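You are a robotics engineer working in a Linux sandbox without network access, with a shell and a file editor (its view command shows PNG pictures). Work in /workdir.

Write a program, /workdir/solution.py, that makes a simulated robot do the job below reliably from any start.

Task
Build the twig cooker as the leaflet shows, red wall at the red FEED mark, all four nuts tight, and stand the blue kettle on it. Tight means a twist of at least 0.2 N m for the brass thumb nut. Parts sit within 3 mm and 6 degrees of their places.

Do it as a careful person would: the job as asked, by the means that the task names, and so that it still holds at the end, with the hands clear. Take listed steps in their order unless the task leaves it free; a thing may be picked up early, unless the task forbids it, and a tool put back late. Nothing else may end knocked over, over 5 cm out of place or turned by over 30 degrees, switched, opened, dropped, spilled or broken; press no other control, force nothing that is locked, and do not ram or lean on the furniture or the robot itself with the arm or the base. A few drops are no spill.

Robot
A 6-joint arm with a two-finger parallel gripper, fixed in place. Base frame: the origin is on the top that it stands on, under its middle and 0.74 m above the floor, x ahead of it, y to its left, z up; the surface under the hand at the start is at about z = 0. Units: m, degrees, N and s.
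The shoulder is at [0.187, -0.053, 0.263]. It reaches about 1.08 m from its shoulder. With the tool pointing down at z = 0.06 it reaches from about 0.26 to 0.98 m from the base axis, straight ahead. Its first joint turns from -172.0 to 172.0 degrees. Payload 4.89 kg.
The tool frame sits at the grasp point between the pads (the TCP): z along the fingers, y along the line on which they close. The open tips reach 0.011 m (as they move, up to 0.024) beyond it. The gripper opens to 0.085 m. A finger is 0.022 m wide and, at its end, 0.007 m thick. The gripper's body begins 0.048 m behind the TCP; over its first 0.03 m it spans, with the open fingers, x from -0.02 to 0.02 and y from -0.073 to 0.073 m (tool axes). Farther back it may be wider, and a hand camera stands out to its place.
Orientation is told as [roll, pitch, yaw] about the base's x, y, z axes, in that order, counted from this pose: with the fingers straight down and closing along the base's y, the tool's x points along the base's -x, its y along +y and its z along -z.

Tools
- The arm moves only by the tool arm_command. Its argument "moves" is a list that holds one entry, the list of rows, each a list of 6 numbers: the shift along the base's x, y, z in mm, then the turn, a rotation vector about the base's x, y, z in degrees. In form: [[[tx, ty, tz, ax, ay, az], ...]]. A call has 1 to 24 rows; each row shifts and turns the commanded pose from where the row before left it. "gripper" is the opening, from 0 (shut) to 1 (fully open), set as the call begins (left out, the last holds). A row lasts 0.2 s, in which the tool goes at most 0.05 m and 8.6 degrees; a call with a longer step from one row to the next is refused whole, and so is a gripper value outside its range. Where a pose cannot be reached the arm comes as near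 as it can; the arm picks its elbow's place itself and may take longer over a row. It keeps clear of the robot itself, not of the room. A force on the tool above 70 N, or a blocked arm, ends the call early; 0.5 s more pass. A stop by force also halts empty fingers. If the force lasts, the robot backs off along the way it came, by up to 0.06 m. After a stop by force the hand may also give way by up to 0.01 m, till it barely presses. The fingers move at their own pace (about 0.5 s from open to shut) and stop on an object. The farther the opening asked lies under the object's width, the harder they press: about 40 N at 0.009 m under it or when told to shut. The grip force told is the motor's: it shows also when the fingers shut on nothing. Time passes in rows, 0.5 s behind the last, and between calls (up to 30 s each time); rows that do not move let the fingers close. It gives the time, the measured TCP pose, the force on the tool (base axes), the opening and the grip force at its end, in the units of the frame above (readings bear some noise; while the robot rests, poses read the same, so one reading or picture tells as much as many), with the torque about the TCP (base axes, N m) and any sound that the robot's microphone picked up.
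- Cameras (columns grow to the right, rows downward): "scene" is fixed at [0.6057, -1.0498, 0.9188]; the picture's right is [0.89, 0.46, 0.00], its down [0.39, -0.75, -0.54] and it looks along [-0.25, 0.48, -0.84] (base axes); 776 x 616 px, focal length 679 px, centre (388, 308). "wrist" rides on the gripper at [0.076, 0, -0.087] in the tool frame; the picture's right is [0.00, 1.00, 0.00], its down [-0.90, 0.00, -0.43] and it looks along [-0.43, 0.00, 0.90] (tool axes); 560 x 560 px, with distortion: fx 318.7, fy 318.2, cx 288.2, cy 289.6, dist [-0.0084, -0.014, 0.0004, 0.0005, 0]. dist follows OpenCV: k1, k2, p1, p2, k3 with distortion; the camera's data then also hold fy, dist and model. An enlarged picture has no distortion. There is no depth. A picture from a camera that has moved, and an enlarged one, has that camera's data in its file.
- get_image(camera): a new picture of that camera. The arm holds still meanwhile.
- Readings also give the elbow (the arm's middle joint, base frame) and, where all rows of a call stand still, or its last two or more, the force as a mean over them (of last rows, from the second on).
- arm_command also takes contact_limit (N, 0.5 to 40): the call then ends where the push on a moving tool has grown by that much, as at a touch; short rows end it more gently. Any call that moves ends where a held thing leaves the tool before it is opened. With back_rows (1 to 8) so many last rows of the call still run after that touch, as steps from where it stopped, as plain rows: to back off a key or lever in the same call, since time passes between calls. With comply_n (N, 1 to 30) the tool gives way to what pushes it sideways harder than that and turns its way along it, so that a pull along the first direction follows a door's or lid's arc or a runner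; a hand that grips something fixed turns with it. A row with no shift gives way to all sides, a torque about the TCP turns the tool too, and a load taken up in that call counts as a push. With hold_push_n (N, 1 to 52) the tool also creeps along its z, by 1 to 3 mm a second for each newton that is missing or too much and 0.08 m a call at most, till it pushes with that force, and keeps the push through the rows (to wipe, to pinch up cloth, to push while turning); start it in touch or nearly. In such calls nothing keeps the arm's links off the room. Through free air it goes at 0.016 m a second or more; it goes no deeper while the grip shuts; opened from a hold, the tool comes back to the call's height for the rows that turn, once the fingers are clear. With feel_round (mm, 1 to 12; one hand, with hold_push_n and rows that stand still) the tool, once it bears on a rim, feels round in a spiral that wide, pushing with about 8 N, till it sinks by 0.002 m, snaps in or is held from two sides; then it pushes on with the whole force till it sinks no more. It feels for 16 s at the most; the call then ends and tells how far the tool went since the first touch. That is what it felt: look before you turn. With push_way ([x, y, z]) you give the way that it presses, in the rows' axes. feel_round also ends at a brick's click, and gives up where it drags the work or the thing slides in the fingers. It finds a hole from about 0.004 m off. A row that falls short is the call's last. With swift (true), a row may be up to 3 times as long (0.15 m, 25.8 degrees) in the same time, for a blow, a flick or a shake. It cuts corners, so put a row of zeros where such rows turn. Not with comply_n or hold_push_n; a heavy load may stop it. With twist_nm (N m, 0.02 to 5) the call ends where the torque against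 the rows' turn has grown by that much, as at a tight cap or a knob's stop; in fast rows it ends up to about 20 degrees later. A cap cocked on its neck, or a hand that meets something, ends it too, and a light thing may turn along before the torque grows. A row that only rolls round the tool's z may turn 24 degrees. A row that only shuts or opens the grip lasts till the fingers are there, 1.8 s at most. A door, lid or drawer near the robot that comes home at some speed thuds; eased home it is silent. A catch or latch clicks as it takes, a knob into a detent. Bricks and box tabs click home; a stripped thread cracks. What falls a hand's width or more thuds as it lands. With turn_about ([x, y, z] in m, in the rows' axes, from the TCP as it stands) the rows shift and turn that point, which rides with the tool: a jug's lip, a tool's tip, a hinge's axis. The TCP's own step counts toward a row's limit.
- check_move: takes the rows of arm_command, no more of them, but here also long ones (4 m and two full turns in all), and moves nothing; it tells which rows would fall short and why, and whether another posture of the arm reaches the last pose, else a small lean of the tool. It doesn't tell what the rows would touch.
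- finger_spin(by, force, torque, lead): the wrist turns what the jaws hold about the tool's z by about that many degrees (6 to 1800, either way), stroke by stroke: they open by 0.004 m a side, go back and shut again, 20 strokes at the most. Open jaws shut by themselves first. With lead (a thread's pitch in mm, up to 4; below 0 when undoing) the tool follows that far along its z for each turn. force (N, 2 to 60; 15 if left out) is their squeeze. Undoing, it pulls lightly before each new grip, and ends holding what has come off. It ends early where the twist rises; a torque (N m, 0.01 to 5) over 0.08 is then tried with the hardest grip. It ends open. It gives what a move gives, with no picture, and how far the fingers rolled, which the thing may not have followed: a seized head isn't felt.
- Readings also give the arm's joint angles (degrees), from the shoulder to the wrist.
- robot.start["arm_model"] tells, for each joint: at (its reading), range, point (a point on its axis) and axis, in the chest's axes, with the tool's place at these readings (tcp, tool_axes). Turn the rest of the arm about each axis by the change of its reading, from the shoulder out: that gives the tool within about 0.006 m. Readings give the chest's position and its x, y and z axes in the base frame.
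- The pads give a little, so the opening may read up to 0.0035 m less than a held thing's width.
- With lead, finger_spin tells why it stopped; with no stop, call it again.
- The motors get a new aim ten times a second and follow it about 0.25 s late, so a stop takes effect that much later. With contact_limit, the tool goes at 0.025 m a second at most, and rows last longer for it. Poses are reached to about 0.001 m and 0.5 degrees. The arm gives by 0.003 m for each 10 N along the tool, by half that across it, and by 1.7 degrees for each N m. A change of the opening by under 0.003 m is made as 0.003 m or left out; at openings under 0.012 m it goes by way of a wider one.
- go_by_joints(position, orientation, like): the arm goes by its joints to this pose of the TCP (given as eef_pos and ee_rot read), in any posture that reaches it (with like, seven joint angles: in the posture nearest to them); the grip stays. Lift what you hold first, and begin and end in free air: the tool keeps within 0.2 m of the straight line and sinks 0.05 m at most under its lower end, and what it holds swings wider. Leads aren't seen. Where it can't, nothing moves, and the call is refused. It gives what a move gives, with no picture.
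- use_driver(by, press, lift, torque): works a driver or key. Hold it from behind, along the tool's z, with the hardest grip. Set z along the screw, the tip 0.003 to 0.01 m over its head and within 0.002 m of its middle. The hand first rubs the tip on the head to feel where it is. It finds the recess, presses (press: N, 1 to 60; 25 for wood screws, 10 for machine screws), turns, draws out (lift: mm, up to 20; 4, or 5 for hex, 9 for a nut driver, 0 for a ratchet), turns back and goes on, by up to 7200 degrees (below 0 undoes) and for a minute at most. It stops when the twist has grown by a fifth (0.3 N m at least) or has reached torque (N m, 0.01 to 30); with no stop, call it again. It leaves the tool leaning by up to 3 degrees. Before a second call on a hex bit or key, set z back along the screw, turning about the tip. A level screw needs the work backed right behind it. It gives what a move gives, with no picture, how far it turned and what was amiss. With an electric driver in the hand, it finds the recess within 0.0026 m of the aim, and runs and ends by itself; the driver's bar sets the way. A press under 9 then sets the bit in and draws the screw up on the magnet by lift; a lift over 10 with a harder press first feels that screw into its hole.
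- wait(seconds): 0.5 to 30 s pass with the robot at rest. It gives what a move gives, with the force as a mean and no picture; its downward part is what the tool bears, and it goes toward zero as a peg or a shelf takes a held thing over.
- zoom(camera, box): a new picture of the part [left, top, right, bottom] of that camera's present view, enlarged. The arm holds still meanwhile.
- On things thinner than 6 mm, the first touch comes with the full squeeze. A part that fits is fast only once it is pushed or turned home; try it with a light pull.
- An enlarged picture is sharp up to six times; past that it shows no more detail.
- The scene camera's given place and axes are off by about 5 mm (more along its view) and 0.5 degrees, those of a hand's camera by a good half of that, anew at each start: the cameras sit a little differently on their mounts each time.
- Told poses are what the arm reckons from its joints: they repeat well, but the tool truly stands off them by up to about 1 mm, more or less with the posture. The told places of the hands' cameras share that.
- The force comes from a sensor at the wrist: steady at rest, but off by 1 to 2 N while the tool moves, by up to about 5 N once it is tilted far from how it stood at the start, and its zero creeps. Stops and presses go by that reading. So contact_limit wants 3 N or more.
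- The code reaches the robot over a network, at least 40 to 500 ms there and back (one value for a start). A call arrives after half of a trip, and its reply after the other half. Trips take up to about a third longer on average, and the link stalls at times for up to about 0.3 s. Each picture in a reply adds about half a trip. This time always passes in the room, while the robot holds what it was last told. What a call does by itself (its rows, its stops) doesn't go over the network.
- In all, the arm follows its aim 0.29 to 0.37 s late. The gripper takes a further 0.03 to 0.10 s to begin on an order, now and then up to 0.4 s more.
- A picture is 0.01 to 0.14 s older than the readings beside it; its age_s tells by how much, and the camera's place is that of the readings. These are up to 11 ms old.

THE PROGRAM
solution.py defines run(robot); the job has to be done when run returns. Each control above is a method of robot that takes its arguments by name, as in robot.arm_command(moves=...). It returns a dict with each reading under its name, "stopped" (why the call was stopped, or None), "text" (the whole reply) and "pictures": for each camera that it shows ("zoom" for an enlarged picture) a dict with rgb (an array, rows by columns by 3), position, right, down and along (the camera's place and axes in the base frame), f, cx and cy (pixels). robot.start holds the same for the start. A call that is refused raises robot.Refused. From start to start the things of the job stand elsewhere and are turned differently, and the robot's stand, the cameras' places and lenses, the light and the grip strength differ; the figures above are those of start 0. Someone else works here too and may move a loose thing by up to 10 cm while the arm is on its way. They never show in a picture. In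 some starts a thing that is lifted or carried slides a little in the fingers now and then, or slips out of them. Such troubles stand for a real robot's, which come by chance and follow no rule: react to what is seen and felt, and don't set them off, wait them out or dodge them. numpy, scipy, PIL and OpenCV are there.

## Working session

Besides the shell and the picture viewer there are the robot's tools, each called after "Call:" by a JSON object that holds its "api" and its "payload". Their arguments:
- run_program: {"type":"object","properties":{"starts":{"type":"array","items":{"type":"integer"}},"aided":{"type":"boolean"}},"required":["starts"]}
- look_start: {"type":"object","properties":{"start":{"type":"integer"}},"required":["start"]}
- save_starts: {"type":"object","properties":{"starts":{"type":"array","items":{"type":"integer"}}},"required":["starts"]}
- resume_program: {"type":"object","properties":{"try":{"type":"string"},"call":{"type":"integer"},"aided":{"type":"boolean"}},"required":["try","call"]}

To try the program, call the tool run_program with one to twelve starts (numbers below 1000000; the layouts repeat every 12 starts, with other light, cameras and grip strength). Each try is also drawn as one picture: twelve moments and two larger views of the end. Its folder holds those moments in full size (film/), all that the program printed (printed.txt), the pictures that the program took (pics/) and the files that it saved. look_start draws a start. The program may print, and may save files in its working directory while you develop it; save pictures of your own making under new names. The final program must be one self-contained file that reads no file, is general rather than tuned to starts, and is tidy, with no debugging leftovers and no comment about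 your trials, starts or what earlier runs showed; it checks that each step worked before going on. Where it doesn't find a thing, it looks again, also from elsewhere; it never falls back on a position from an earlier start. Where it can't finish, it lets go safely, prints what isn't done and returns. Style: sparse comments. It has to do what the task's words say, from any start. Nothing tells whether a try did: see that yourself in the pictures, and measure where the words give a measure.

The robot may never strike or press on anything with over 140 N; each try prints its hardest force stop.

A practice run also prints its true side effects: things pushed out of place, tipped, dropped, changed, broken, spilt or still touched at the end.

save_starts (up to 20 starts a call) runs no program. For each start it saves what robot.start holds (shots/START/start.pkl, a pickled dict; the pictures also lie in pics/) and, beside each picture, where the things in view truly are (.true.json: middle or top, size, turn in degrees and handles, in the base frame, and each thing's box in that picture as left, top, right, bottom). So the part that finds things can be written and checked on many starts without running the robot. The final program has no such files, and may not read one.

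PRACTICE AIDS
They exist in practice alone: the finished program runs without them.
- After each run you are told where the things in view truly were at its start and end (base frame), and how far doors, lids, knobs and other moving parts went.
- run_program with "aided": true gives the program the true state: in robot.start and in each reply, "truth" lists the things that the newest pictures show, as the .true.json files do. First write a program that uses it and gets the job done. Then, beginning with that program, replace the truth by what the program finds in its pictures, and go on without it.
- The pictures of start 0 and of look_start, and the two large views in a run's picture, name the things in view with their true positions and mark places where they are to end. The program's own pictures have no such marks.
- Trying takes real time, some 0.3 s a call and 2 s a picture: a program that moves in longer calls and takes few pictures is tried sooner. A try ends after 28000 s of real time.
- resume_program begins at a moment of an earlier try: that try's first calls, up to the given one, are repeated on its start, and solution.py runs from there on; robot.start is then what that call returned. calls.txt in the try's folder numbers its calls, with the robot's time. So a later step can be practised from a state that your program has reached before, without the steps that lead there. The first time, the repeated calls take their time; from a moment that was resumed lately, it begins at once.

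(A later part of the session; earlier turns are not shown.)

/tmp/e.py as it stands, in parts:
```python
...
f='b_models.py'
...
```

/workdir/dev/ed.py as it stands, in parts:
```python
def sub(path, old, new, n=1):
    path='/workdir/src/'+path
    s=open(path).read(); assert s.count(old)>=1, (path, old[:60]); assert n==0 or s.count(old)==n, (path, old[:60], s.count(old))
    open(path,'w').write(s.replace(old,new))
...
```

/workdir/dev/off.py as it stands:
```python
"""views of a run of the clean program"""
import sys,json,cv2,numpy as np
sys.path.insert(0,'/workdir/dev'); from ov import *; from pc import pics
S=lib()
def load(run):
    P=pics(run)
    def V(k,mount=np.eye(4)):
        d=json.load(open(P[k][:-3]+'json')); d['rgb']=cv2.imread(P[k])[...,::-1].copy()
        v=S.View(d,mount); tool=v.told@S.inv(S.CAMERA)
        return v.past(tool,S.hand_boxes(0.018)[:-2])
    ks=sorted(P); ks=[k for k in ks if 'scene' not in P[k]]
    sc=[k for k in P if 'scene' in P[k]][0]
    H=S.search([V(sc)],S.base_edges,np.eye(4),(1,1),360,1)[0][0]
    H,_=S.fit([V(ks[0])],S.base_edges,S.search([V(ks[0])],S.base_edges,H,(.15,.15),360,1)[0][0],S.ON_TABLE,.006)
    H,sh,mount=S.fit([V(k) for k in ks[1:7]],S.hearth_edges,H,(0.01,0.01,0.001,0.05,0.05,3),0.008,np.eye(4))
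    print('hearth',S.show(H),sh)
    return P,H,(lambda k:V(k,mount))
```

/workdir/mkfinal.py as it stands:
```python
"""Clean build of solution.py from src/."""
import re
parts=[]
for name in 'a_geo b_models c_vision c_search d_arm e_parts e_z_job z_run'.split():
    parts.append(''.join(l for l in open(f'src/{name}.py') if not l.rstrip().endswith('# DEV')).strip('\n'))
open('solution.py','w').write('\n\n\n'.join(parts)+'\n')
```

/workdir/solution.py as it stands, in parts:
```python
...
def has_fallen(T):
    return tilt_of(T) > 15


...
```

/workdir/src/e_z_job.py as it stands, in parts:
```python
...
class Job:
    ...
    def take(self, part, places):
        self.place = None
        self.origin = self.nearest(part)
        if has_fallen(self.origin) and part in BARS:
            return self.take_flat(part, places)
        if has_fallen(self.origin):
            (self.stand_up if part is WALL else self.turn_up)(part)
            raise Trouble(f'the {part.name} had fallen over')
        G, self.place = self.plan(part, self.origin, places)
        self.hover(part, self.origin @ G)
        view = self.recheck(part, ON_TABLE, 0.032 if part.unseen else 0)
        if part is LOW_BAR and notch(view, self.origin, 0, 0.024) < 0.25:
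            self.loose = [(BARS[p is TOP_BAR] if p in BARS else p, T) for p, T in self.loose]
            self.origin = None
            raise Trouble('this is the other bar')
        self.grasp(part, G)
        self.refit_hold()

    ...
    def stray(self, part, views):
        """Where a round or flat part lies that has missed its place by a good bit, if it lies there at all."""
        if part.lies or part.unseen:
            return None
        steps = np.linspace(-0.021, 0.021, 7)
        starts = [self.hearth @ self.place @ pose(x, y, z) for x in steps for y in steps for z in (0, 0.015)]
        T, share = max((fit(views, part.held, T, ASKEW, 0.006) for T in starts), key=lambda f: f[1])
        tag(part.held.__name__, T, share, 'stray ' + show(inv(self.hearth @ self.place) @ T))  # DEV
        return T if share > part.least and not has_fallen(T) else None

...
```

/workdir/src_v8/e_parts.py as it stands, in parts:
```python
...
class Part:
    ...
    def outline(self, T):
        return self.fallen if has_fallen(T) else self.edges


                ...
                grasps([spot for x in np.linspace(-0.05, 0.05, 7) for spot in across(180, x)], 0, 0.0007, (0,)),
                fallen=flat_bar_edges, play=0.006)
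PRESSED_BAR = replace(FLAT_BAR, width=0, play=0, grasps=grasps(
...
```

Call:
{"api": "run_program", "payload": {"starts": [620,626,627,630], "aided": true}}

```text
start 620: the program ran to its end; ended at 1480 s after 767 calls; force stops 0; side effects: none; picture: runs/051_start620/film.png
truly, at the start (base frame, m): cooker hearth middle [0.296, -0.52, 0.065], turned 77.0 degrees; grooved post middle [0.38, -0.939, 0.062], turned 69.0 degrees; grooved post middle [0.398, -0.893, 0.062], turned 69.0 degrees; grooved post middle [0.314, -0.914, 0.062], turned 69.0 degrees; grooved post middle [0.332, -0.867, 0.062], turned 69.0 degrees; feed wall middle [0.379, -0.745, 0.06], turned 99.0 degrees; vented wall middle [0.33, -0.753, 0.06], turned 99.0 degrees; vented wall middle [0.28, -0.761, 0.06], turned 99.0 degrees; vented wall middle [0.231, -0.769, 0.06], turned 99.0 degrees; ash pan middle [0.43, -0.321, 0.012], turned 75.0 degrees; fire grate middle [0.419, -0.12, 0.014], turned 103.0 degrees; top plate middle [0.237, -0.3, 0.01], turned 75.0 degrees; pot bar middle [0.479, -0.728, 0.022], turned 99.0 degrees; pot bar middle [0.43, -0.736, 0.022], turned 99.0 degrees; blue billy kettle middle [0.212, -0.092, 0.06], turned -166.0 degrees; brass thumb nut middle [0.499, -0.631, 0.009], turned 87.0 degrees
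truly, at the end (base frame, m): cooker hearth middle [0.296, -0.518, 0.065], turned 77.0 degrees; grooved post middle [0.335, -0.594, 0.062], turned -13.0 degrees; grooved post middle [0.363, -0.467, 0.062], turned 77.0 degrees; grooved post middle [0.236, -0.438, 0.062], turned 79.0 degrees; grooved post middle [0.207, -0.565, 0.062], turned 77.0 degrees; feed wall middle [0.349, -0.531, 0.062], turned 77.0 degrees; vented wall middle [0.3, -0.452, 0.062], turned 167.0 degrees; vented wall middle [0.27, -0.58, 0.062], turned 167.0 degrees; ash pan middle [0.286, -0.517, 0.024], turned -128.0 degrees; fire grate middle [0.285, -0.516, 0.044], turned 77.0 degrees; top plate middle [0.286, -0.516, 0.121], turned 77.0 degrees; pot bar middle [0.286, -0.516, 0.135], turned 77.0 degrees; pot bar middle [0.286, -0.517, 0.135], turned 167.0 degrees; blue billy kettle middle [0.287, -0.505, 0.206], turned 77.0 degrees; brass thumb nut middle [0.334, -0.594, 0.124], turned 39.0 degrees; brass thumb nut middle [0.363, -0.467, 0.124], turned 33.0 degrees
DROP 0.0102; trying again
the ash pan is not in its place; trying again
DROP 0.0104; trying again
the grate is not in its place; trying again
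DROP 0.0084; trying again
the top plate is not in its place; trying again
the nut is not where it was; trying again
DROP 0.0124; trying again
the kettle is not in its place; trying again

start 626: the program ran to its end; ended at 1444 s after 754 calls; force stops 0; side effects: none; picture: runs/051_start626/film.png
truly, at the start (base frame, m): cooker hearth middle [0.506, -0.31, 0.065], turned 8.0 degrees; grooved post middle [0.083, -0.489, 0.062], turned 9.0 degrees; grooved post middle [0.133, -0.481, 0.062], turned 9.0 degrees; grooved post middle [0.072, -0.42, 0.062], turned 9.0 degrees; grooved post middle [0.121, -0.412, 0.062], turned 9.0 degrees; feed wall middle [0.241, -0.401, 0.06], turned 3.0 degrees; vented wall middle [0.238, -0.351, 0.06], turned 3.0 degrees; vented wall middle [0.235, -0.302, 0.06], turned 3.0 degrees; vented wall middle [0.232, -0.252, 0.06], turned 3.0 degrees; ash pan middle [0.684, -0.443, 0.012], turned 2.0 degrees; fire grate middle [0.835, -0.45, 0.014], turned 12.0 degrees; top plate middle [0.713, -0.235, 0.01], turned -1.0 degrees; pot bar middle [0.246, -0.502, 0.022], turned 3.0 degrees; pot bar middle [0.243, -0.452, 0.022], turned 3.0 degrees; blue billy kettle middle [0.89, -0.28, 0.06], turned 72.0 degrees; brass thumb nut middle [0.36, -0.416, 0.009], turned 6.0 degrees
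truly, at the end (base frame, m): cooker hearth middle [0.505, -0.309, 0.065], turned 8.0 degrees; grooved post middle [0.577, -0.353, 0.062], turned 98.0 degrees; grooved post middle [0.449, -0.371, 0.062], turned 9.0 degrees; grooved post middle [0.429, -0.243, 0.062], turned 99.0 degrees; feed wall middle [0.513, -0.361, 0.062], turned 8.0 degrees; vented wall middle [0.568, -0.288, 0.062], turned -82.0 degrees; vented wall middle [0.439, -0.308, 0.062], turned -82.0 degrees; ash pan middle [0.502, -0.298, 0.024], turned -122.0 degrees; top plate middle [0.504, -0.298, 0.121], turned 8.0 degrees; pot bar middle [0.504, -0.298, 0.135], turned 8.0 degrees; pot bar middle [0.504, -0.297, 0.135], turned -82.0 degrees; blue billy kettle middle [0.514, -0.297, 0.206], turned 8.0 degrees; brass thumb nut middle [0.43, -0.243, 0.124], turned -31.0 degrees; brass thumb nut middle [0.558, -0.224, 0.124], turned -71.0 degrees; brass thumb nut middle [0.449, -0.372, 0.124], turned 170.0 degrees; brass thumb nut middle [0.577, -0.353, 0.124], turned -8.0 degrees
DROP 0.0101; trying again
the ash pan is not in its place; trying again
DROP 0.0085; trying again
the grate is not in its place; trying again
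DROP 0.0090; trying again
the top plate is not in its place; trying again
the nut is not where it was; trying again
DROP 0.0142; trying again
the kettle is not in its place; trying again

start 627: the program ran to its end; ended at 1361 s after 711 calls; force stops 0; side effects: none; picture: runs/051_start627/film.png
truly, at the start (base frame, m): cooker hearth middle [0.554, 0.098, 0.065], turned 46.0 degrees; grooved post middle [0.329, -0.225, 0.062], turned 49.0 degrees; grooved post middle [0.362, -0.187, 0.062], turned 49.0 degrees; grooved post middle [0.276, -0.179, 0.062], turned 49.0 degrees; grooved post middle [0.309, -0.141, 0.062], turned 49.0 degrees; feed wall middle [0.419, -0.069, 0.06], turned 37.0 degrees; vented wall middle [0.389, -0.029, 0.06], turned 37.0 degrees; vented wall middle [0.359, 0.011, 0.06], turned 37.0 degrees; vented wall middle [0.329, 0.051, 0.06], turned 37.0 degrees; ash pan middle [0.821, 0.165, 0.012], turned 49.0 degrees; fire grate middle [0.872, 0.337, 0.014], turned 20.0 degrees; top plate middle [0.66, 0.303, 0.01], turned 48.0 degrees; pot bar middle [0.48, -0.15, 0.022], turned 37.0 degrees; pot bar middle [0.45, -0.11, 0.022], turned 37.0 degrees; blue billy kettle middle [0.728, 0.49, 0.06], turned 135.0 degrees; brass thumb nut middle [0.606, -0.088, 0.009], turned 35.0 degrees
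truly, at the end (base frame, m): cooker hearth middle [0.553, 0.098, 0.065], turned 47.0 degrees; grooved post middle [0.637, 0.108, 0.062], turned 137.0 degrees; grooved post middle [0.548, 0.013, 0.062], turned 46.0 degrees; grooved post middle [0.543, 0.197, 0.062], turned 137.0 degrees; feed wall middle [0.593, 0.06, 0.062], turned 47.0 degrees; vented wall middle [0.591, 0.153, 0.062], turned -44.0 degrees; ash pan middle [0.546, 0.105, 0.024], turned -67.0 degrees; fire grate middle [0.545, 0.105, 0.044], turned 47.0 degrees; top plate middle [0.545, 0.105, 0.121], turned 47.0 degrees; pot bar middle [0.546, 0.106, 0.135], turned 47.0 degrees; pot bar middle [0.546, 0.105, 0.135], turned -43.0 degrees; blue billy kettle middle [0.553, 0.113, 0.206], turned 47.0 degrees; brass thumb nut middle [0.453, 0.103, 0.124], turned 18.0 degrees; brass thumb nut middle [0.543, 0.197, 0.124], turned -69.0 degrees; brass thumb nut middle [0.637, 0.108, 0.124], turned 46.0 degrees; brass thumb nut middle [0.548, 0.013, 0.124], turned -34.0 degrees
DROP 0.0118; trying again
the ash pan is not in its place; trying again
DROP 0.0122; trying again
the grate is not in its place; trying again
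DROP 0.0068; trying again
the top plate is not in its place; trying again
DROP 0.0156; trying again
the kettle is not in its place; trying again

start 630: the program ran to its end; ended at 1571 s after 739 calls; force stops 0; side effects: none; picture: runs/051_start630/film.png
truly, at the start (base frame, m): cooker hearth middle [0.324, -0.52, 0.065], turned 97.0 degrees; grooved post middle [0.37, -0.939, 0.062], turned 72.0 degrees; grooved post middle [0.385, -0.891, 0.062], turned 72.0 degrees; grooved post middle [0.303, -0.918, 0.062], turned 72.0 degrees; grooved post middle [0.318, -0.87, 0.062], turned 72.0 degrees; feed wall middle [0.398, -0.741, 0.06], turned 97.0 degrees; vented wall middle [0.349, -0.747, 0.06], turned 97.0 degrees; vented wall middle [0.299, -0.753, 0.06], turned 97.0 degrees; vented wall middle [0.249, -0.76, 0.06], turned 97.0 degrees; ash pan middle [0.462, -0.314, 0.012], turned 85.0 degrees; fire grate middle [0.416, -0.128, 0.014], turned 83.0 degrees; top plate middle [0.239, -0.307, 0.01], turned 107.0 degrees; pot bar middle [0.499, -0.729, 0.022], turned 97.0 degrees; pot bar middle [0.449, -0.735, 0.022], turned 97.0 degrees; blue billy kettle middle [0.24, -0.138, 0.06], turned 179.0 degrees; brass thumb nut middle [0.472, -0.601, 0.009], turned 88.0 degrees
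truly, at the end (base frame, m): cooker hearth middle [0.323, -0.519, 0.065], turned 96.0 degrees; grooved post middle [0.384, -0.578, 0.062], turned 8.0 degrees; grooved post middle [0.369, -0.448, 0.062], turned 97.0 degrees; grooved post middle [0.24, -0.463, 0.062], turned 97.0 degrees; grooved post middle [0.255, -0.592, 0.062], turned 96.0 degrees; feed wall middle [0.377, -0.514, 0.062], turned 96.0 degrees; vented wall middle [0.305, -0.455, 0.062], turned -173.0 degrees; vented wall middle [0.319, -0.586, 0.062], turned -174.0 degrees; ash pan middle [0.311, -0.521, 0.024], turned -35.0 degrees; top plate middle [0.313, -0.52, 0.121], turned -174.0 degrees; pot bar middle [0.313, -0.52, 0.135], turned 97.0 degrees; pot bar middle [0.313, -0.52, 0.135], turned -174.0 degrees; blue billy kettle middle [0.311, -0.51, 0.206], turned 96.0 degrees; brass thumb nut middle [0.384, -0.577, 0.124], turned 42.0 degrees; brass thumb nut middle [0.37, -0.448, 0.124], turned 83.0 degrees; brass thumb nut middle [0.241, -0.463, 0.124], turned 38.0 degrees
DROP 0.0134; trying again
the ash pan is not in its place; trying again
DROP 0.0111; trying again
the grate is not in its place; trying again
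DROP 0.0106; trying again
the top plate is not in its place; trying again
DROP 0.0152; trying again
the kettle is not in its place; trying again
```

```bash
cd /workdir && python mkfinal.py && cp solution.py dev/final_5.py && rm -rf src_v9 && cp -r src src_v9; for s in 620 626 627 630; do echo == $s; grep -E "stray|fit (pan_rim|grate|kettle)_edges.*placed" runs/051_start$s/log.txt | sed -E 's/\([^)]*\) //' | cut -c1-150 | awk '/stray/ || $5>0.6'; done; cat dev/creep.py | head -30
```

```text
== 620
[164 302s] fit pan_rim_edges 0.94 shot 53 stray (7.07 6.82 -0.54 | -0.01 -0.00 1.97) TRUE [-0.6  1.5 -0.5] tilt 0
[190 352s] fit pan_rim_edges 0.86 shot 62 placed (0.14 0.25 -0.43 | -0.04 -0.06 -0.00) TRUE [ 0.1  0.6 -0.6] tilt 0
[224 408s] fit grate_edges 0.98 shot 73 stray (8.66 3.19 3.29 | 3.89 -9.75 -1.29) TRUE [-0.8  1.5 -0.5] tilt 11
[247 457s] fit grate_edges 1.0 shot 82 placed (0.20 -0.06 -0.61 | -0.01 -0.03 0.03) TRUE [0.2 1.  0.2] tilt 0
[395 734s] fit near_plate_edges 0.9 shot 125 stray (-5.37 -6.43 17.17 | -0.08 -0.05 -0.13) TRUE [ 0.1  0.9 -0.5] tilt 0
[737 1433s] fit kettle_edges 0.83 shot 236 stray (12.45 -1.83 -0.65 | 0.08 -0.22 1.43) TRUE [ 0.1  1.3 -0.8] tilt 0
[765 1478s] fit kettle_edges 0.91 shot 245 placed (-0.05 0.36 -1.40 | -0.12 -0.16 -0.85) TRUE [-0.5  1.9 -0.2] tilt 0
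== 626
[164 297s] fit pan_rim_edges 0.94 shot 53 stray (-5.31 7.96 -0.76 | 0.03 0.31 4.13) TRUE [ 0.5 -0.4  1.1] tilt 0
[190 346s] fit pan_rim_edges 0.86 shot 62 placed (0.57 -1.04 -0.26 | 0.12 -0.09 -0.00) TRUE [ 1.1 -0.9  0.7] tilt 0
[219 393s] fit grate_edges 1.0 shot 73 stray (7.84 0.31 3.68 | 0.62 -9.52 0.46) TRUE [ 0.8 -1.2  0.6] tilt 10
[242 440s] fit grate_edges 1.0 shot 82 placed (0.21 0.12 -0.09 | -0.00 -0.01 -0.20) TRUE [ 0.2 -0.6  1. ] tilt 0
[376 696s] fit near_plate_edges 0.9 shot 125 stray (9.14 -0.72 16.76 | -0.15 0.09 -0.28) TRUE [ 1.  -1.3  1.2] tilt 0
[731 1409s] fit kettle_edges 0.85 shot 235 stray (-16.85 4.00 -0.33 | -0.05 0.16 -1.41) TRUE [ 0.7 -0.6  0.2] tilt 0
[752 1442s] fit kettle_edges 0.83 shot 244 placed (0.07 -0.21 -1.06 | -0.05 0.12 -0.41) TRUE [ 0.7 -1.1  0.8] tilt 0
== 627
[156 285s] fit pan_rim_edges 0.92 shot 53 stray (9.53 -7.04 -0.48 | 0.15 -0.02 -0.25) TRUE [-1.6  0.6 -0.4] tilt 0
[181 332s] fit pan_rim_edges 0.96 shot 62 placed (0.40 0.67 -0.35 | -0.01 -0.03 0.00) TRUE [-1.2  0.9 -0.3] tilt 0
[210 379s] fit grate_edges 0.98 shot 73 stray (-4.36 9.50 4.42 | 12.67 7.12 -0.55) TRUE [-0.9  1.  -1. ] tilt 14
[240 439s] fit grate_edges 0.99 shot 82 placed (-0.45 -0.59 -0.68 | -0.00 0.04 0.12) TRUE [-1.4  1.4  0.4] tilt 0
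[388 716s] fit near_plate_edges 0.94 shot 125 stray (6.86 -1.28 17.06 | -0.02 0.07 -0.22) TRUE [-0.8  0.4 -0.1] tilt 0
[688 1326s] fit kettle_edges 0.84 shot 225 stray (15.17 -4.86 -0.50 | -0.01 -0.01 -1.15) TRUE [-0.7  0.8 -0.8] tilt 0
[709 1360s] fit kettle_edges 0.9 shot 234 placed (0.28 -0.25 -1.07 | -0.03 0.07 0.19) TRUE [-1.1  1.  -0.3] tilt 0
== 630
[152 315s] fit pan_rim_edges 0.91 shot 53 stray (13.07 1.64 -0.85 | 0.19 0.11 0.60) TRUE [-0.9  0.5  0.4] tilt 0
[179 374s] fit pan_rim_edges 0.9 shot 62 placed (0.41 -0.76 -0.39 | 0.01 -0.02 0.00) TRUE [-0.7  0.8  0.2] tilt 0
[212 436s] fit grate_edges 0.9 shot 73 stray (-4.81 10.34 3.39 | 10.02 4.69 -0.34) TRUE [-0.9  1.   0.1] tilt 12
[242 500s] fit grate_edges 0.99 shot 82 placed (0.06 0.34 -0.09 | -0.05 0.00 -0.06) TRUE [-0.3  1.2  0.5] tilt 0
[387 804s] fit near_plate_edges 0.9 shot 125 stray (10.61 3.32 16.78 | 0.02 0.00 0.26) TRUE [-0.2  0.8  0.5] tilt 0
[715 1528s] fit kettle_edges 0.85 shot 226 stray (-13.57 4.89 -0.10 | -0.08 -0.29 0.33) TRUE [-0.4  0.3 -0.5] tilt 0
[737 1569s] fit kettle_edges 0.92 shot 235 placed (-0.61 0.16 -0.55 | -0.15 -0.10 -0.64) TRUE [-0.8  1.3 -0.1] tilt 0
import sys,glob; sys.path.insert(0,'/workdir/dev')
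from off import *
from multiprocessing import Pool
def through(eye):
    def thru(e):
        E=S.grate_edges(e)[48:]; p=E[:,:3]+(0,0,.03); ok=np.ones(len(E),bool)
        for z in (.112,.131):
            q=p+(eye-p)*((z-p[:,2])/(eye[2]-p[:,2]))[:,None]; ok&=S.norm(q[:,:2],axis=1)<.038
        return E[ok]
    return thru
def one(run):
    import io,contextlib
    name=run.split('/')[-1]
    try:
        with contextlib.redirect_stdout(io.StringIO()):
            if glob.glob(run+'/shots.pkl'):
                D=shots(name); H=pickle.loads(pickle.load(open(run+'/states.pkl','rb'))[1])['hearth']; ks=range(len(D)); V=lambda k:view(S,D[k])
            else: P,H,V=load(name); ks=sorted(P)
    except Exception as e: return name+' '+repr(e)
    G=None; C=H; out=[]; first=None
    for k in ks:
        v=V(k); eye=S.apply(S.inv(C),v.camera[:3,3])
        if S.norm(eye[:2])>.16 or eye[2]>.4: continue
        if first is None:
            for yaw in (0,):
                G0=H@S.pose(z=.03)
                if len(v.outline(S.grate_edges,G0))>120:
                    T,sh=S.fit([v],lambda e:S.grate_edges(e)[:48],G0,S.IN_PLACE)
                    if sh>.9 and abs((T-G0)[2,3])<.0012:
                        T,sh=max((S.fit([v],S.grate_edges,T@S.pose(yaw=a),S.IN_PLACE) for a in range(0,180,6)),key=lambda f:f[1])
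```

```bash
cd /workdir && cat > /tmp/edit.py <<'EOF'
import sys; sys.path.insert(0,'/workdir/dev')
from ed import *
sub('e_parts.py', "return self.fallen if has_fallen(T) else self.edges", "return self.fallen if self.fallen and has_fallen(T) else self.edges")
sub('e_parts.py', "                fallen=flat_bar_edges, play=0.006)", "                play=0.006)")
sub('e_z_job.py', """        if has_fallen(self.origin):
            (self.stand_up""", """        if has_fallen(self.origin) and part.lies:
            (self.stand_up""")
sub('e_z_job.py', "return T if share > part.least and not has_fallen(T) else None", "return T if share > part.least else None")
EOF
python /tmp/edit.py && python mk.py && python mkfinal.py && awk 'length>120{print FILENAME": "FNR": "length}' solution.py; grep -n -E "DEV|log\(|tag\(|keep\(|show\(|TRUTH|open\(|truth" solution.py; python - <<'EOF'
import ast,builtins,symtable
src=open('/workdir/solution.py').read(); tree=ast.parse(src)
import importlib.util,sys
sys.path.insert(0,'/workdir'); import solution
names={n.id for n in ast.walk(tree) if isinstance(n,ast.Name) and isinstance(n.ctx,ast.Load)}
attrs={n.attr for n in ast.walk(tree) if isinstance(n,ast.Attribute)}
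top=[n for n in vars(solution) if not n.startswith('__')]
print('unused top', [n for n in top if n not in names])
print('unused methods',[f.name for c in tree.body if isinstance(c,ast.ClassDef) for f in c.body if isinstance(f,ast.FunctionDef) and f.name not in attrs and not f.name.startswith('__')])
def walk(t):
    for s in t.get_symbols():
        if s.is_global() and s.is_referenced() and s.get_name() not in vars(solution) and not hasattr(builtins,s.get_name()): print('undefined',s.get_name(),t.get_name())
    for c in t.get_children(): walk(c)
walk(symtable.symtable(src,'s','exec'))
EOF
diff dev/final_4.py solution.py; grep -n "#" solution.py | cut -c1-170; grep -n -A16 "def make_room" solution.py
```

```text
unused top []
unused methods []
undefined z top
undefined yaw top
undefined G top
undefined x top
undefined spot top
undefined y top
undefined kind top
undefined part top
708c708
<         return self.fallen if has_fallen(T) else self.edges
---
>         return self.fallen if self.fallen and has_fallen(T) else self.edges
771c771
<                 fallen=flat_bar_edges, play=0.006)
---
>                 play=0.006)
1101c1101
<         if has_fallen(self.origin):
---
>         if has_fallen(self.origin) and part.lies:
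1294c1294,1303
<         return T if share > SEEN else None, good
---
>         return T if share > SEEN else self.stray(part, views), good
> 
>     def stray(self, part, views):
>         """Where a round or flat part lies that has missed its place by a good bit, if it lies there at all."""
>         if part.lies or part.unseen:
>             return None
>         steps = np.linspace(-0.021, 0.021, 7)
>         starts = [self.hearth @ self.place @ pose(x, y, z) for x in steps for y in steps for z in (0, 0.015)]
>         T, share = max((fit(views, part.held, T, ASKEW, 0.006) for T in starts), key=lambda f: f[1])
>         return T if share > part.least else None
107:# Outlines. A row is a piece of edge: middle, run, outward direction, and the colour mix that is
108:# greater inside than outside (all zero: any contrast). They depend on the eye's place in the part's frame.
493:MAST = -106.5  # past this angle of the first joint the forearm may meet the mast on the robot's stand
678:    edges: object          # outline where it waits
679:    held: object           # outline in the fingers and in its place
680:    rest: float            # height of its underside where it waits
681:    period: float          # turn that leaves it looking the same
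683:    width: float           # between the pads
685:    unseen: float = 0      # how far it may slide in the fingers without the camera telling
686:    holder: tuple = ()     # boxes of what it waits in
687:    fallen: object = None  # outline when it has fallen over
688:    lies: tuple = ()       # its poses over a spot of the table after a fall
689:    alike: tuple = ()      # turns that leave it lying the same
690:    turning: tuple = ()    # grasps that turn it up again
691:    play: float = 0.016    # how much wider the fingers open round it
692:    least: float = 0.65    # share of its outline that a search has to meet
762:FLAT = pose(y=0.012, z=0.0015, roll=90)  # a bar's pose when it lies on a face
779:# In the order of the search: parts that could pass for another one come before it.
785:STAND = block(0.05, 0.215, 0.068, 0.102, 0.102)  # the front of the robot's own stand
787:# The leaflet's steps: the part, its place in the hearth's frame (x, y, z, yaw), and how deep it goes in.
796:# How far a pose may be off: x, y, z in metres, then the turns about them in degrees.
803:SEEN = 0.5  # share of an outline that has to be met
804:TABLE = (0.65, 0.5)  # how far from the hearth things are sought
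805:RACK = (0.008, 0.3)  # how far from the feed wall's slot the other sheets are sought
806:LEAFLET = 0.2  # how far behind the hearth's middle the leaflet may begin
807:CRAMPED = 1000  # cost of a pose in which the hand may touch something
808:THREAD, PITCH, SWING = 0.006, 0.001, 165  # a nut's way on its thread, its pitch, and half a stroke of the wrist
815:        self.loose, self.built = [], []   # parts with their poses: in the base frame, and in the hearth's
816:        self.part = self.hold = None      # what the fingers hold, and its pose in the tool frame
817:        self.origin = self.place = None   # where that was taken, and where in the hearth's frame it goes
818:        self.tried = []                   # the grasps of this step so far
819:        self.seen = []                    # the parts as they were first found
833:    # Finding things
897:                leans = has_fallen(A) and part is WALL and share > 0.72  # its top edge would pass for an upright wall
1013:        unclear = [0, 2] if part.unseen else [1] if part is PAN else []  # the ways that the camera tells poorly
1020:    # Taking and carrying
1138:    # Fallen parts
1222:        self.grasp(part, fold @ G)  # the closing fingers tip it up and push it out a little
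1225:    # Placing
1290:            hangs = part is PLATE and (part.points(T) - part.points(place))[:, 2].max() > 0.0018  # caught on a rod
1355:    # When a step does not work
1183:    def make_room(self):
1184-        """Draws a flat bar lengthwise under the fingertips if the fingers have no room beside it."""
1185-        arm, P, around = self.arm, self.origin, self.obstacles(FLAT_BAR, self.origin)
1186-        goals = [moved(P, P[:3, 0] * (x, x, 0)) for x in np.arange(-8, 9) / 100]
1187-        goal, = self.best(FLAT_BAR, [(cost + 300 * apart(T, P) + 150 * (apart(T, P) > 0), T)
1188-                                     for T in goals for cost, _ in self.picks(FLAT_BAR, T, FLAT_BAR.grasps)])
1189-        if apart(goal, P) > 0:
1190-            G, = self.best(PRESSED_BAR, [(cost + self.effort(PRESSED_BAR, goal @ G, around, 0.012)
1191-                                          + 100 * apart(goal @ G, P), G)
1192-                                         for cost, G in self.picks(PRESSED_BAR, P, PRESSED_BAR.grasps)])
1193-            self.hover(PRESSED_BAR, P @ G)
1194-            arm.go(moved(P @ G, UP * 0.004), 0.005, contact_limit=6)
1195-            arm.send([np.zeros(6)] * 8 + [np.r_[(goal - P)[:3, 3] * 1000 / 16, 0, 0, 0]] * 16, hold_push_n=5)
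1196-            self.origin = goal
1197-            self.let_go(PRESSED_BAR)
1198-            raise Trouble('the fallen bar had to be drawn clear')
1199-
```

```bash
cd /workdir && cp solution.py dev/final_5.py && rm -rf src_v9 && cp -r src src_v9 && md5sum solution.py
```

```text
c68a2457a7cd540f146a8b787265b478  solution.py
```

Call:
{"api": "run_program", "payload": {"starts": [700,701,702,703,704,705], "aided": false}}

```text
start 700: the program ran to its end; ended at 1252 s after 606 calls; force stops 0; side effects: none; picture: runs/052_start700/film.png
truly, at the start (base frame, m): cooker hearth middle [0.316, -0.539, 0.065], turned 83.0 degrees; grooved post middle [0.314, -0.902, 0.062], turned 100.0 degrees; grooved post middle [0.305, -0.852, 0.062], turned 100.0 degrees; grooved post middle [0.245, -0.914, 0.062], turned 100.0 degrees; grooved post middle [0.236, -0.865, 0.062], turned 100.0 degrees; feed wall middle [0.32, -0.722, 0.06], turned 85.0 degrees; vented wall middle [0.27, -0.718, 0.06], turned 85.0 degrees; vented wall middle [0.22, -0.714, 0.06], turned 85.0 degrees; vented wall middle [0.17, -0.71, 0.06], turned 85.0 degrees; ash pan middle [0.409, -0.331, 0.012], turned 91.0 degrees; fire grate middle [0.457, -0.166, 0.014], turned 82.0 degrees; top plate middle [0.226, -0.326, 0.01], turned 88.0 degrees; pot bar middle [0.42, -0.73, 0.022], turned 85.0 degrees; pot bar middle [0.371, -0.726, 0.022], turned 85.0 degrees; blue billy kettle middle [0.271, -0.122, 0.06], turned -170.0 degrees; brass thumb nut middle [0.483, -0.67, 0.009], turned 126.0 degrees
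truly, at the end (base frame, m): cooker hearth middle [0.315, -0.538, 0.065], turned 83.0 degrees; grooved post middle [0.361, -0.609, 0.062], turned 83.0 degrees; grooved post middle [0.247, -0.464, 0.062], turned 83.0 degrees; grooved post middle [0.377, -0.48, 0.062], turned 83.0 degrees; feed wall middle [0.369, -0.545, 0.062], turned 83.0 degrees; vented wall middle [0.311, -0.472, 0.062], turned 173.0 degrees; fire grate middle [0.304, -0.538, 0.044], turned 83.0 degrees; top plate middle [0.305, -0.537, 0.121], turned 83.0 degrees; pot bar middle [0.304, -0.537, 0.135], turned 83.0 degrees; pot bar middle [0.304, -0.537, 0.135], turned 173.0 degrees; blue billy kettle middle [0.305, -0.526, 0.206], turned 84.0 degrees; brass thumb nut middle [0.361, -0.609, 0.124], turned 48.0 degrees; brass thumb nut middle [0.377, -0.48, 0.124], turned 60.0 degrees; brass thumb nut middle [0.248, -0.464, 0.124], turned 57.0 degrees; brass thumb nut middle [0.232, -0.593, 0.124], turned 42.0 degrees; slotted block middle [0.294, -0.72, 0.016], turned 85.0 degrees
The cooker is built and the kettle stands on it.

start 701: the program ran to its end; ended at 1299 s after 636 calls; force stops 0; side effects: none; picture: runs/052_start701/film.png
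truly, at the start (base frame, m): cooker hearth middle [0.547, 0.148, 0.065], turned 40.0 degrees; grooved post middle [0.332, -0.212, 0.062], turned 34.0 degrees; grooved post middle [0.373, -0.184, 0.062], turned 34.0 degrees; grooved post middle [0.292, -0.154, 0.062], turned 34.0 degrees; grooved post middle [0.334, -0.126, 0.062], turned 34.0 degrees; feed wall middle [0.439, -0.052, 0.06], turned 44.0 degrees; vented wall middle [0.404, -0.016, 0.06], turned 44.0 degrees; vented wall middle [0.37, 0.02, 0.06], turned 44.0 degrees; vented wall middle [0.335, 0.056, 0.06], turned 44.0 degrees; ash pan middle [0.787, 0.158, 0.012], turned 49.0 degrees; fire grate middle [0.934, 0.323, 0.014], turned 55.0 degrees; top plate middle [0.698, 0.312, 0.01], turned 39.0 degrees; pot bar middle [0.508, -0.125, 0.022], turned 44.0 degrees; pot bar middle [0.474, -0.089, 0.022], turned 44.0 degrees; blue billy kettle middle [0.756, 0.505, 0.06], turned 128.0 degrees; brass thumb nut middle [0.636, 0.032, 0.009], turned 24.0 degrees
truly, at the end (base frame, m): cooker hearth middle [0.545, 0.148, 0.065], turned 40.0 degrees; grooved post middle [0.63, 0.149, 0.062], turned -140.0 degrees; grooved post middle [0.53, 0.065, 0.062], turned 40.0 degrees; grooved post middle [0.546, 0.248, 0.062], turned 129.0 degrees; feed wall middle [0.58, 0.108, 0.062], turned 40.0 degrees; vented wall middle [0.588, 0.198, 0.062], turned -50.0 degrees; vented wall middle [0.489, 0.114, 0.062], turned -50.0 degrees; ash pan middle [0.539, 0.156, 0.024], turned -9.0 degrees; fire grate middle [0.538, 0.157, 0.044], turned 40.0 degrees; top plate middle [0.538, 0.157, 0.121], turned 39.0 degrees; pot bar middle [0.538, 0.157, 0.135], turned 39.0 degrees; pot bar middle [0.539, 0.156, 0.135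], turned -50.0 degrees; blue billy kettle middle [0.546, 0.162, 0.206], turned 40.0 degrees; brass thumb nut middle [0.546, 0.248, 0.124], turned -75.0 degrees; brass thumb nut middle [0.63, 0.149, 0.124], turned -40.0 degrees; brass thumb nut middle [0.447, 0.165, 0.124], turned 7.0 degrees
the ash pan is not in its place; trying again
this is the other bar; trying again
The cooker is built and the kettle stands on it.

start 702: the program ran to its end; ended at 1428 s after 634 calls; force stops 0; side effects: none; picture: runs/052_start702/film.png
truly, at the start (base frame, m): cooker hearth middle [0.324, -0.52, 0.065], turned 97.0 degrees; grooved post middle [0.37, -0.939, 0.062], turned 72.0 degrees; grooved post middle [0.385, -0.891, 0.062], turned 72.0 degrees; grooved post middle [0.303, -0.918, 0.062], turned 72.0 degrees; grooved post middle [0.318, -0.87, 0.062], turned 72.0 degrees; feed wall middle [0.398, -0.741, 0.06], turned 97.0 degrees; vented wall middle [0.349, -0.747, 0.06], turned 97.0 degrees; vented wall middle [0.299, -0.753, 0.06], turned 97.0 degrees; vented wall middle [0.249, -0.76, 0.06], turned 97.0 degrees; ash pan middle [0.462, -0.314, 0.012], turned 85.0 degrees; fire grate middle [0.416, -0.128, 0.014], turned 83.0 degrees; top plate middle [0.239, -0.307, 0.01], turned 107.0 degrees; pot bar middle [0.499, -0.729, 0.022], turned 97.0 degrees; pot bar middle [0.449, -0.735, 0.022], turned 97.0 degrees; blue billy kettle middle [0.24, -0.138, 0.06], turned 179.0 degrees; brass thumb nut middle [0.472, -0.601, 0.009], turned 88.0 degrees
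truly, at the end (base frame, m): cooker hearth middle [0.324, -0.519, 0.065], turned 97.0 degrees; grooved post middle [0.385, -0.578, 0.062], turned 6.0 degrees; grooved post middle [0.37, -0.448, 0.062], turned 97.0 degrees; grooved post middle [0.255, -0.593, 0.062], turned 96.0 degrees; feed wall middle [0.378, -0.513, 0.062], turned 97.0 degrees; vented wall middle [0.305, -0.456, 0.062], turned -173.0 degrees; vented wall middle [0.32, -0.586, 0.062], turned -173.0 degrees; vented wall middle [0.249, -0.528, 0.062], turned 97.0 degrees; ash pan middle [0.312, -0.52, 0.024], turned 59.0 degrees; fire grate middle [0.313, -0.52, 0.044], turned 96.0 degrees; top plate middle [0.312, -0.52, 0.121], turned -173.0 degrees; pot bar middle [0.312, -0.52, 0.135], turned 97.0 degrees; pot bar middle [0.312, -0.521, 0.135], turned -173.0 degrees; blue billy kettle middle [0.312, -0.51, 0.206], turned 97.0 degrees; brass thumb nut middle [0.385, -0.577, 0.124], turned 40.0 degrees; brass thumb nut middle [0.37, -0.448, 0.124], turned 89.0 degrees
stopped in row 8: the held thing left the tool; the commanded pose is now the measured one; trying again
the kettle is not where it was; trying again
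the arm did not get to [ 0.252 -0.21   0.295]: stopped in row 6: the held thing left the tool; the commanded pose is now the measured one; trying again
the kettle is not where it was; trying again
The cooker is built and the kettle stands on it.

start 703: the program ran to its end; ended at 1406 s after 736 calls; force stops 0; side effects: none; picture: runs/052_start703/film.png
truly, at the start (base frame, m): cooker hearth middle [0.323, -0.534, 0.065], turned 97.0 degrees; grooved post middle [0.426, -0.9, 0.062], turned 101.0 degrees; grooved post middle [0.416, -0.85, 0.062], turned 101.0 degrees; grooved post middle [0.357, -0.913, 0.062], turned 101.0 degrees; grooved post middle [0.347, -0.863, 0.062], turned 101.0 degrees; feed wall middle [0.378, -0.72, 0.06], turned 98.0 degrees; vented wall middle [0.329, -0.727, 0.06], turned 98.0 degrees; vented wall middle [0.279, -0.734, 0.06], turned 98.0 degrees; vented wall middle [0.23, -0.741, 0.06], turned 98.0 degrees; ash pan middle [0.441, -0.304, 0.012], turned 84.0 degrees; fire grate middle [0.46, -0.15, 0.014], turned 78.0 degrees; top plate middle [0.235, -0.319, 0.01], turned 79.0 degrees; pot bar middle [0.479, -0.706, 0.022], turned 98.0 degrees; pot bar middle [0.429, -0.713, 0.022], turned 98.0 degrees; blue billy kettle middle [0.299, -0.125, 0.06], turned -179.0 degrees; brass thumb nut middle [0.496, -0.612, 0.009], turned 85.0 degrees
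truly, at the end (base frame, m): cooker hearth middle [0.322, -0.533, 0.065], turned 96.0 degrees; grooved post middle [0.383, -0.592, 0.062], turned 97.0 degrees; grooved post middle [0.369, -0.463, 0.062], turned 96.0 degrees; grooved post middle [0.254, -0.606, 0.062], turned 96.0 degrees; feed wall middle [0.376, -0.527, 0.062], turned 96.0 degrees; vented wall middle [0.318, -0.6, 0.062], turned -174.0 degrees; ash pan middle [0.311, -0.535, 0.024], turned 54.0 degrees; fire grate middle [0.312, -0.535, 0.044], turned 96.0 degrees; top plate middle [0.312, -0.535, 0.121], turned 96.0 degrees; pot bar middle [0.311, -0.535, 0.135], turned 96.0 degrees; pot bar middle [0.311, -0.535, 0.135], turned -174.0 degrees; blue billy kettle middle [0.31, -0.524, 0.206], turned 96.0 degrees; brass thumb nut middle [0.383, -0.592, 0.124], turned 51.0 degrees; brass thumb nut middle [0.369, -0.463, 0.124], turned 66.0 degrees; brass thumb nut middle [0.254, -0.606, 0.124], turned -179.0 degrees; brass thumb nut middle [0.239, -0.477, 0.124], turned 85.0 degrees
the vented wall is not where it was; trying again
the arm did not get to [ 0.383 -0.591  0.191]: stopped in row 5: the held thing left the tool; the commanded pose is now the measured one; trying again
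the nut is not in its place; trying again
the nut had fallen over; trying again
the nut had fallen over; trying again
The cooker is built and the kettle stands on it.

start 704: the program ran to its end; ended at 1321 s after 609 calls; force stops 0; side effects: none; picture: runs/052_start704/film.png
truly, at the start (base frame, m): cooker hearth middle [0.296, -0.52, 0.065], turned 77.0 degrees; grooved post middle [0.38, -0.939, 0.062], turned 69.0 degrees; grooved post middle [0.398, -0.893, 0.062], turned 69.0 degrees; grooved post middle [0.314, -0.914, 0.062], turned 69.0 degrees; grooved post middle [0.332, -0.867, 0.062], turned 69.0 degrees; feed wall middle [0.379, -0.745, 0.06], turned 99.0 degrees; vented wall middle [0.33, -0.753, 0.06], turned 99.0 degrees; vented wall middle [0.28, -0.761, 0.06], turned 99.0 degrees; vented wall middle [0.231, -0.769, 0.06], turned 99.0 degrees; ash pan middle [0.43, -0.321, 0.012], turned 75.0 degrees; fire grate middle [0.419, -0.12, 0.014], turned 103.0 degrees; top plate middle [0.237, -0.3, 0.01], turned 75.0 degrees; pot bar middle [0.479, -0.728, 0.022], turned 99.0 degrees; pot bar middle [0.43, -0.736, 0.022], turned 99.0 degrees; blue billy kettle middle [0.212, -0.092, 0.06], turned -166.0 degrees; brass thumb nut middle [0.499, -0.631, 0.009], turned 87.0 degrees
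truly, at the end (base frame, m): cooker hearth middle [0.296, -0.518, 0.065], turned 77.0 degrees; grooved post middle [0.334, -0.593, 0.062], turned -11.0 degrees; grooved post middle [0.363, -0.466, 0.062], turned 78.0 degrees; grooved post middle [0.208, -0.565, 0.062], turned 77.0 degrees; feed wall middle [0.348, -0.53, 0.062], turned 77.0 degrees; vented wall middle [0.271, -0.579, 0.062], turned 167.0 degrees; ash pan middle [0.286, -0.515, 0.024], turned 46.0 degrees; fire grate middle [0.285, -0.516, 0.044], turned 77.0 degrees; top plate middle [0.285, -0.516, 0.121], turned 77.0 degrees; pot bar middle [0.285, -0.516, 0.135], turned 77.0 degrees; pot bar middle [0.285, -0.516, 0.135], turned 167.0 degrees; blue billy kettle middle [0.287, -0.505, 0.206], turned 78.0 degrees; brass thumb nut middle [0.334, -0.593, 0.124], turned 73.0 degrees; brass thumb nut middle [0.363, -0.467, 0.124], turned 35.0 degrees; brass thumb nut middle [0.236, -0.438, 0.124], turned 34.0 degrees; brass thumb nut middle [0.207, -0.565, 0.124], turned 16.0 degrees
the grate is not where it was; trying again
The cooker is built and the kettle stands on it.

start 705: the program ran to its end; ended at 1402 s after 709 calls; force stops 0; side effects: none; picture: runs/052_start705/film.png
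truly, at the start (base frame, m): cooker hearth middle [0.289, -0.531, 0.065], turned 104.0 degrees; grooved post middle [0.281, -0.898, 0.062], turned 99.0 degrees; grooved post middle [0.273, -0.849, 0.062], turned 99.0 degrees; grooved post middle [0.212, -0.909, 0.062], turned 99.0 degrees; grooved post middle [0.204, -0.86, 0.062], turned 99.0 degrees; feed wall middle [0.345, -0.735, 0.06], turned 83.0 degrees; vented wall middle [0.295, -0.728, 0.06], turned 83.0 degrees; vented wall middle [0.246, -0.722, 0.06], turned 83.0 degrees; vented wall middle [0.196, -0.715, 0.06], turned 83.0 degrees; ash pan middle [0.4, -0.316, 0.012], turned 90.0 degrees; fire grate middle [0.435, -0.122, 0.014], turned 79.0 degrees; top plate middle [0.227, -0.301, 0.01], turned 73.0 degrees; pot bar middle [0.445, -0.748, 0.022], turned 83.0 degrees; pot bar middle [0.395, -0.741, 0.022], turned 83.0 degrees; blue billy kettle middle [0.231, -0.085, 0.06], turned 153.0 degrees; brass thumb nut middle [0.469, -0.635, 0.009], turned 87.0 degrees
truly, at the end (base frame, m): cooker hearth middle [0.288, -0.53, 0.065], turned 104.0 degrees; grooved post middle [0.356, -0.58, 0.062], turned 105.0 degrees; grooved post middle [0.325, -0.454, 0.062], turned 104.0 degrees; grooved post middle [0.23, -0.611, 0.062], turned 104.0 degrees; feed wall middle [0.34, -0.517, 0.062], turned 104.0 degrees; vented wall middle [0.292, -0.596, 0.062], turned 14.0 degrees; ash pan middle [0.277, -0.532, 0.024], turned 55.0 degrees; fire grate middle [0.278, -0.533, 0.044], turned 104.0 degrees; top plate middle [0.277, -0.532, 0.121], turned 14.0 degrees; pot bar middle [0.277, -0.532, 0.135], turned 104.0 degrees; pot bar middle [0.277, -0.532, 0.135], turned 14.0 degrees; blue billy kettle middle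 [0.275, -0.521, 0.206], turned 103.0 degrees; brass thumb nut middle [0.356, -0.58, 0.124], turned 113.0 degrees; brass thumb nut middle [0.325, -0.454, 0.124], turned 76.0 degrees; brass thumb nut middle [0.199, -0.485, 0.124], turned 49.0 degrees; brass thumb nut middle [0.23, -0.611, 0.124], turned 49.0 degrees
the nut is not where it was; trying again
the nut is not where it was; trying again
the nut had fallen over; trying again
this is the other bar; trying again
the arm did not get to [ 0.392 -0.761  0.225]: stopped in row 5: the held thing left the tool; the commanded pose is now the measured one; trying again
The cooker is built and the kettle stands on it.
```

```bash
cd /workdir && md5sum solution.py dev/final_5.py && wc -l solution.py
```

```text
c68a2457a7cd540f146a8b787265b478  solution.py
c68a2457a7cd540f146a8b787265b478  dev/final_5.py
1399 solution.py
```

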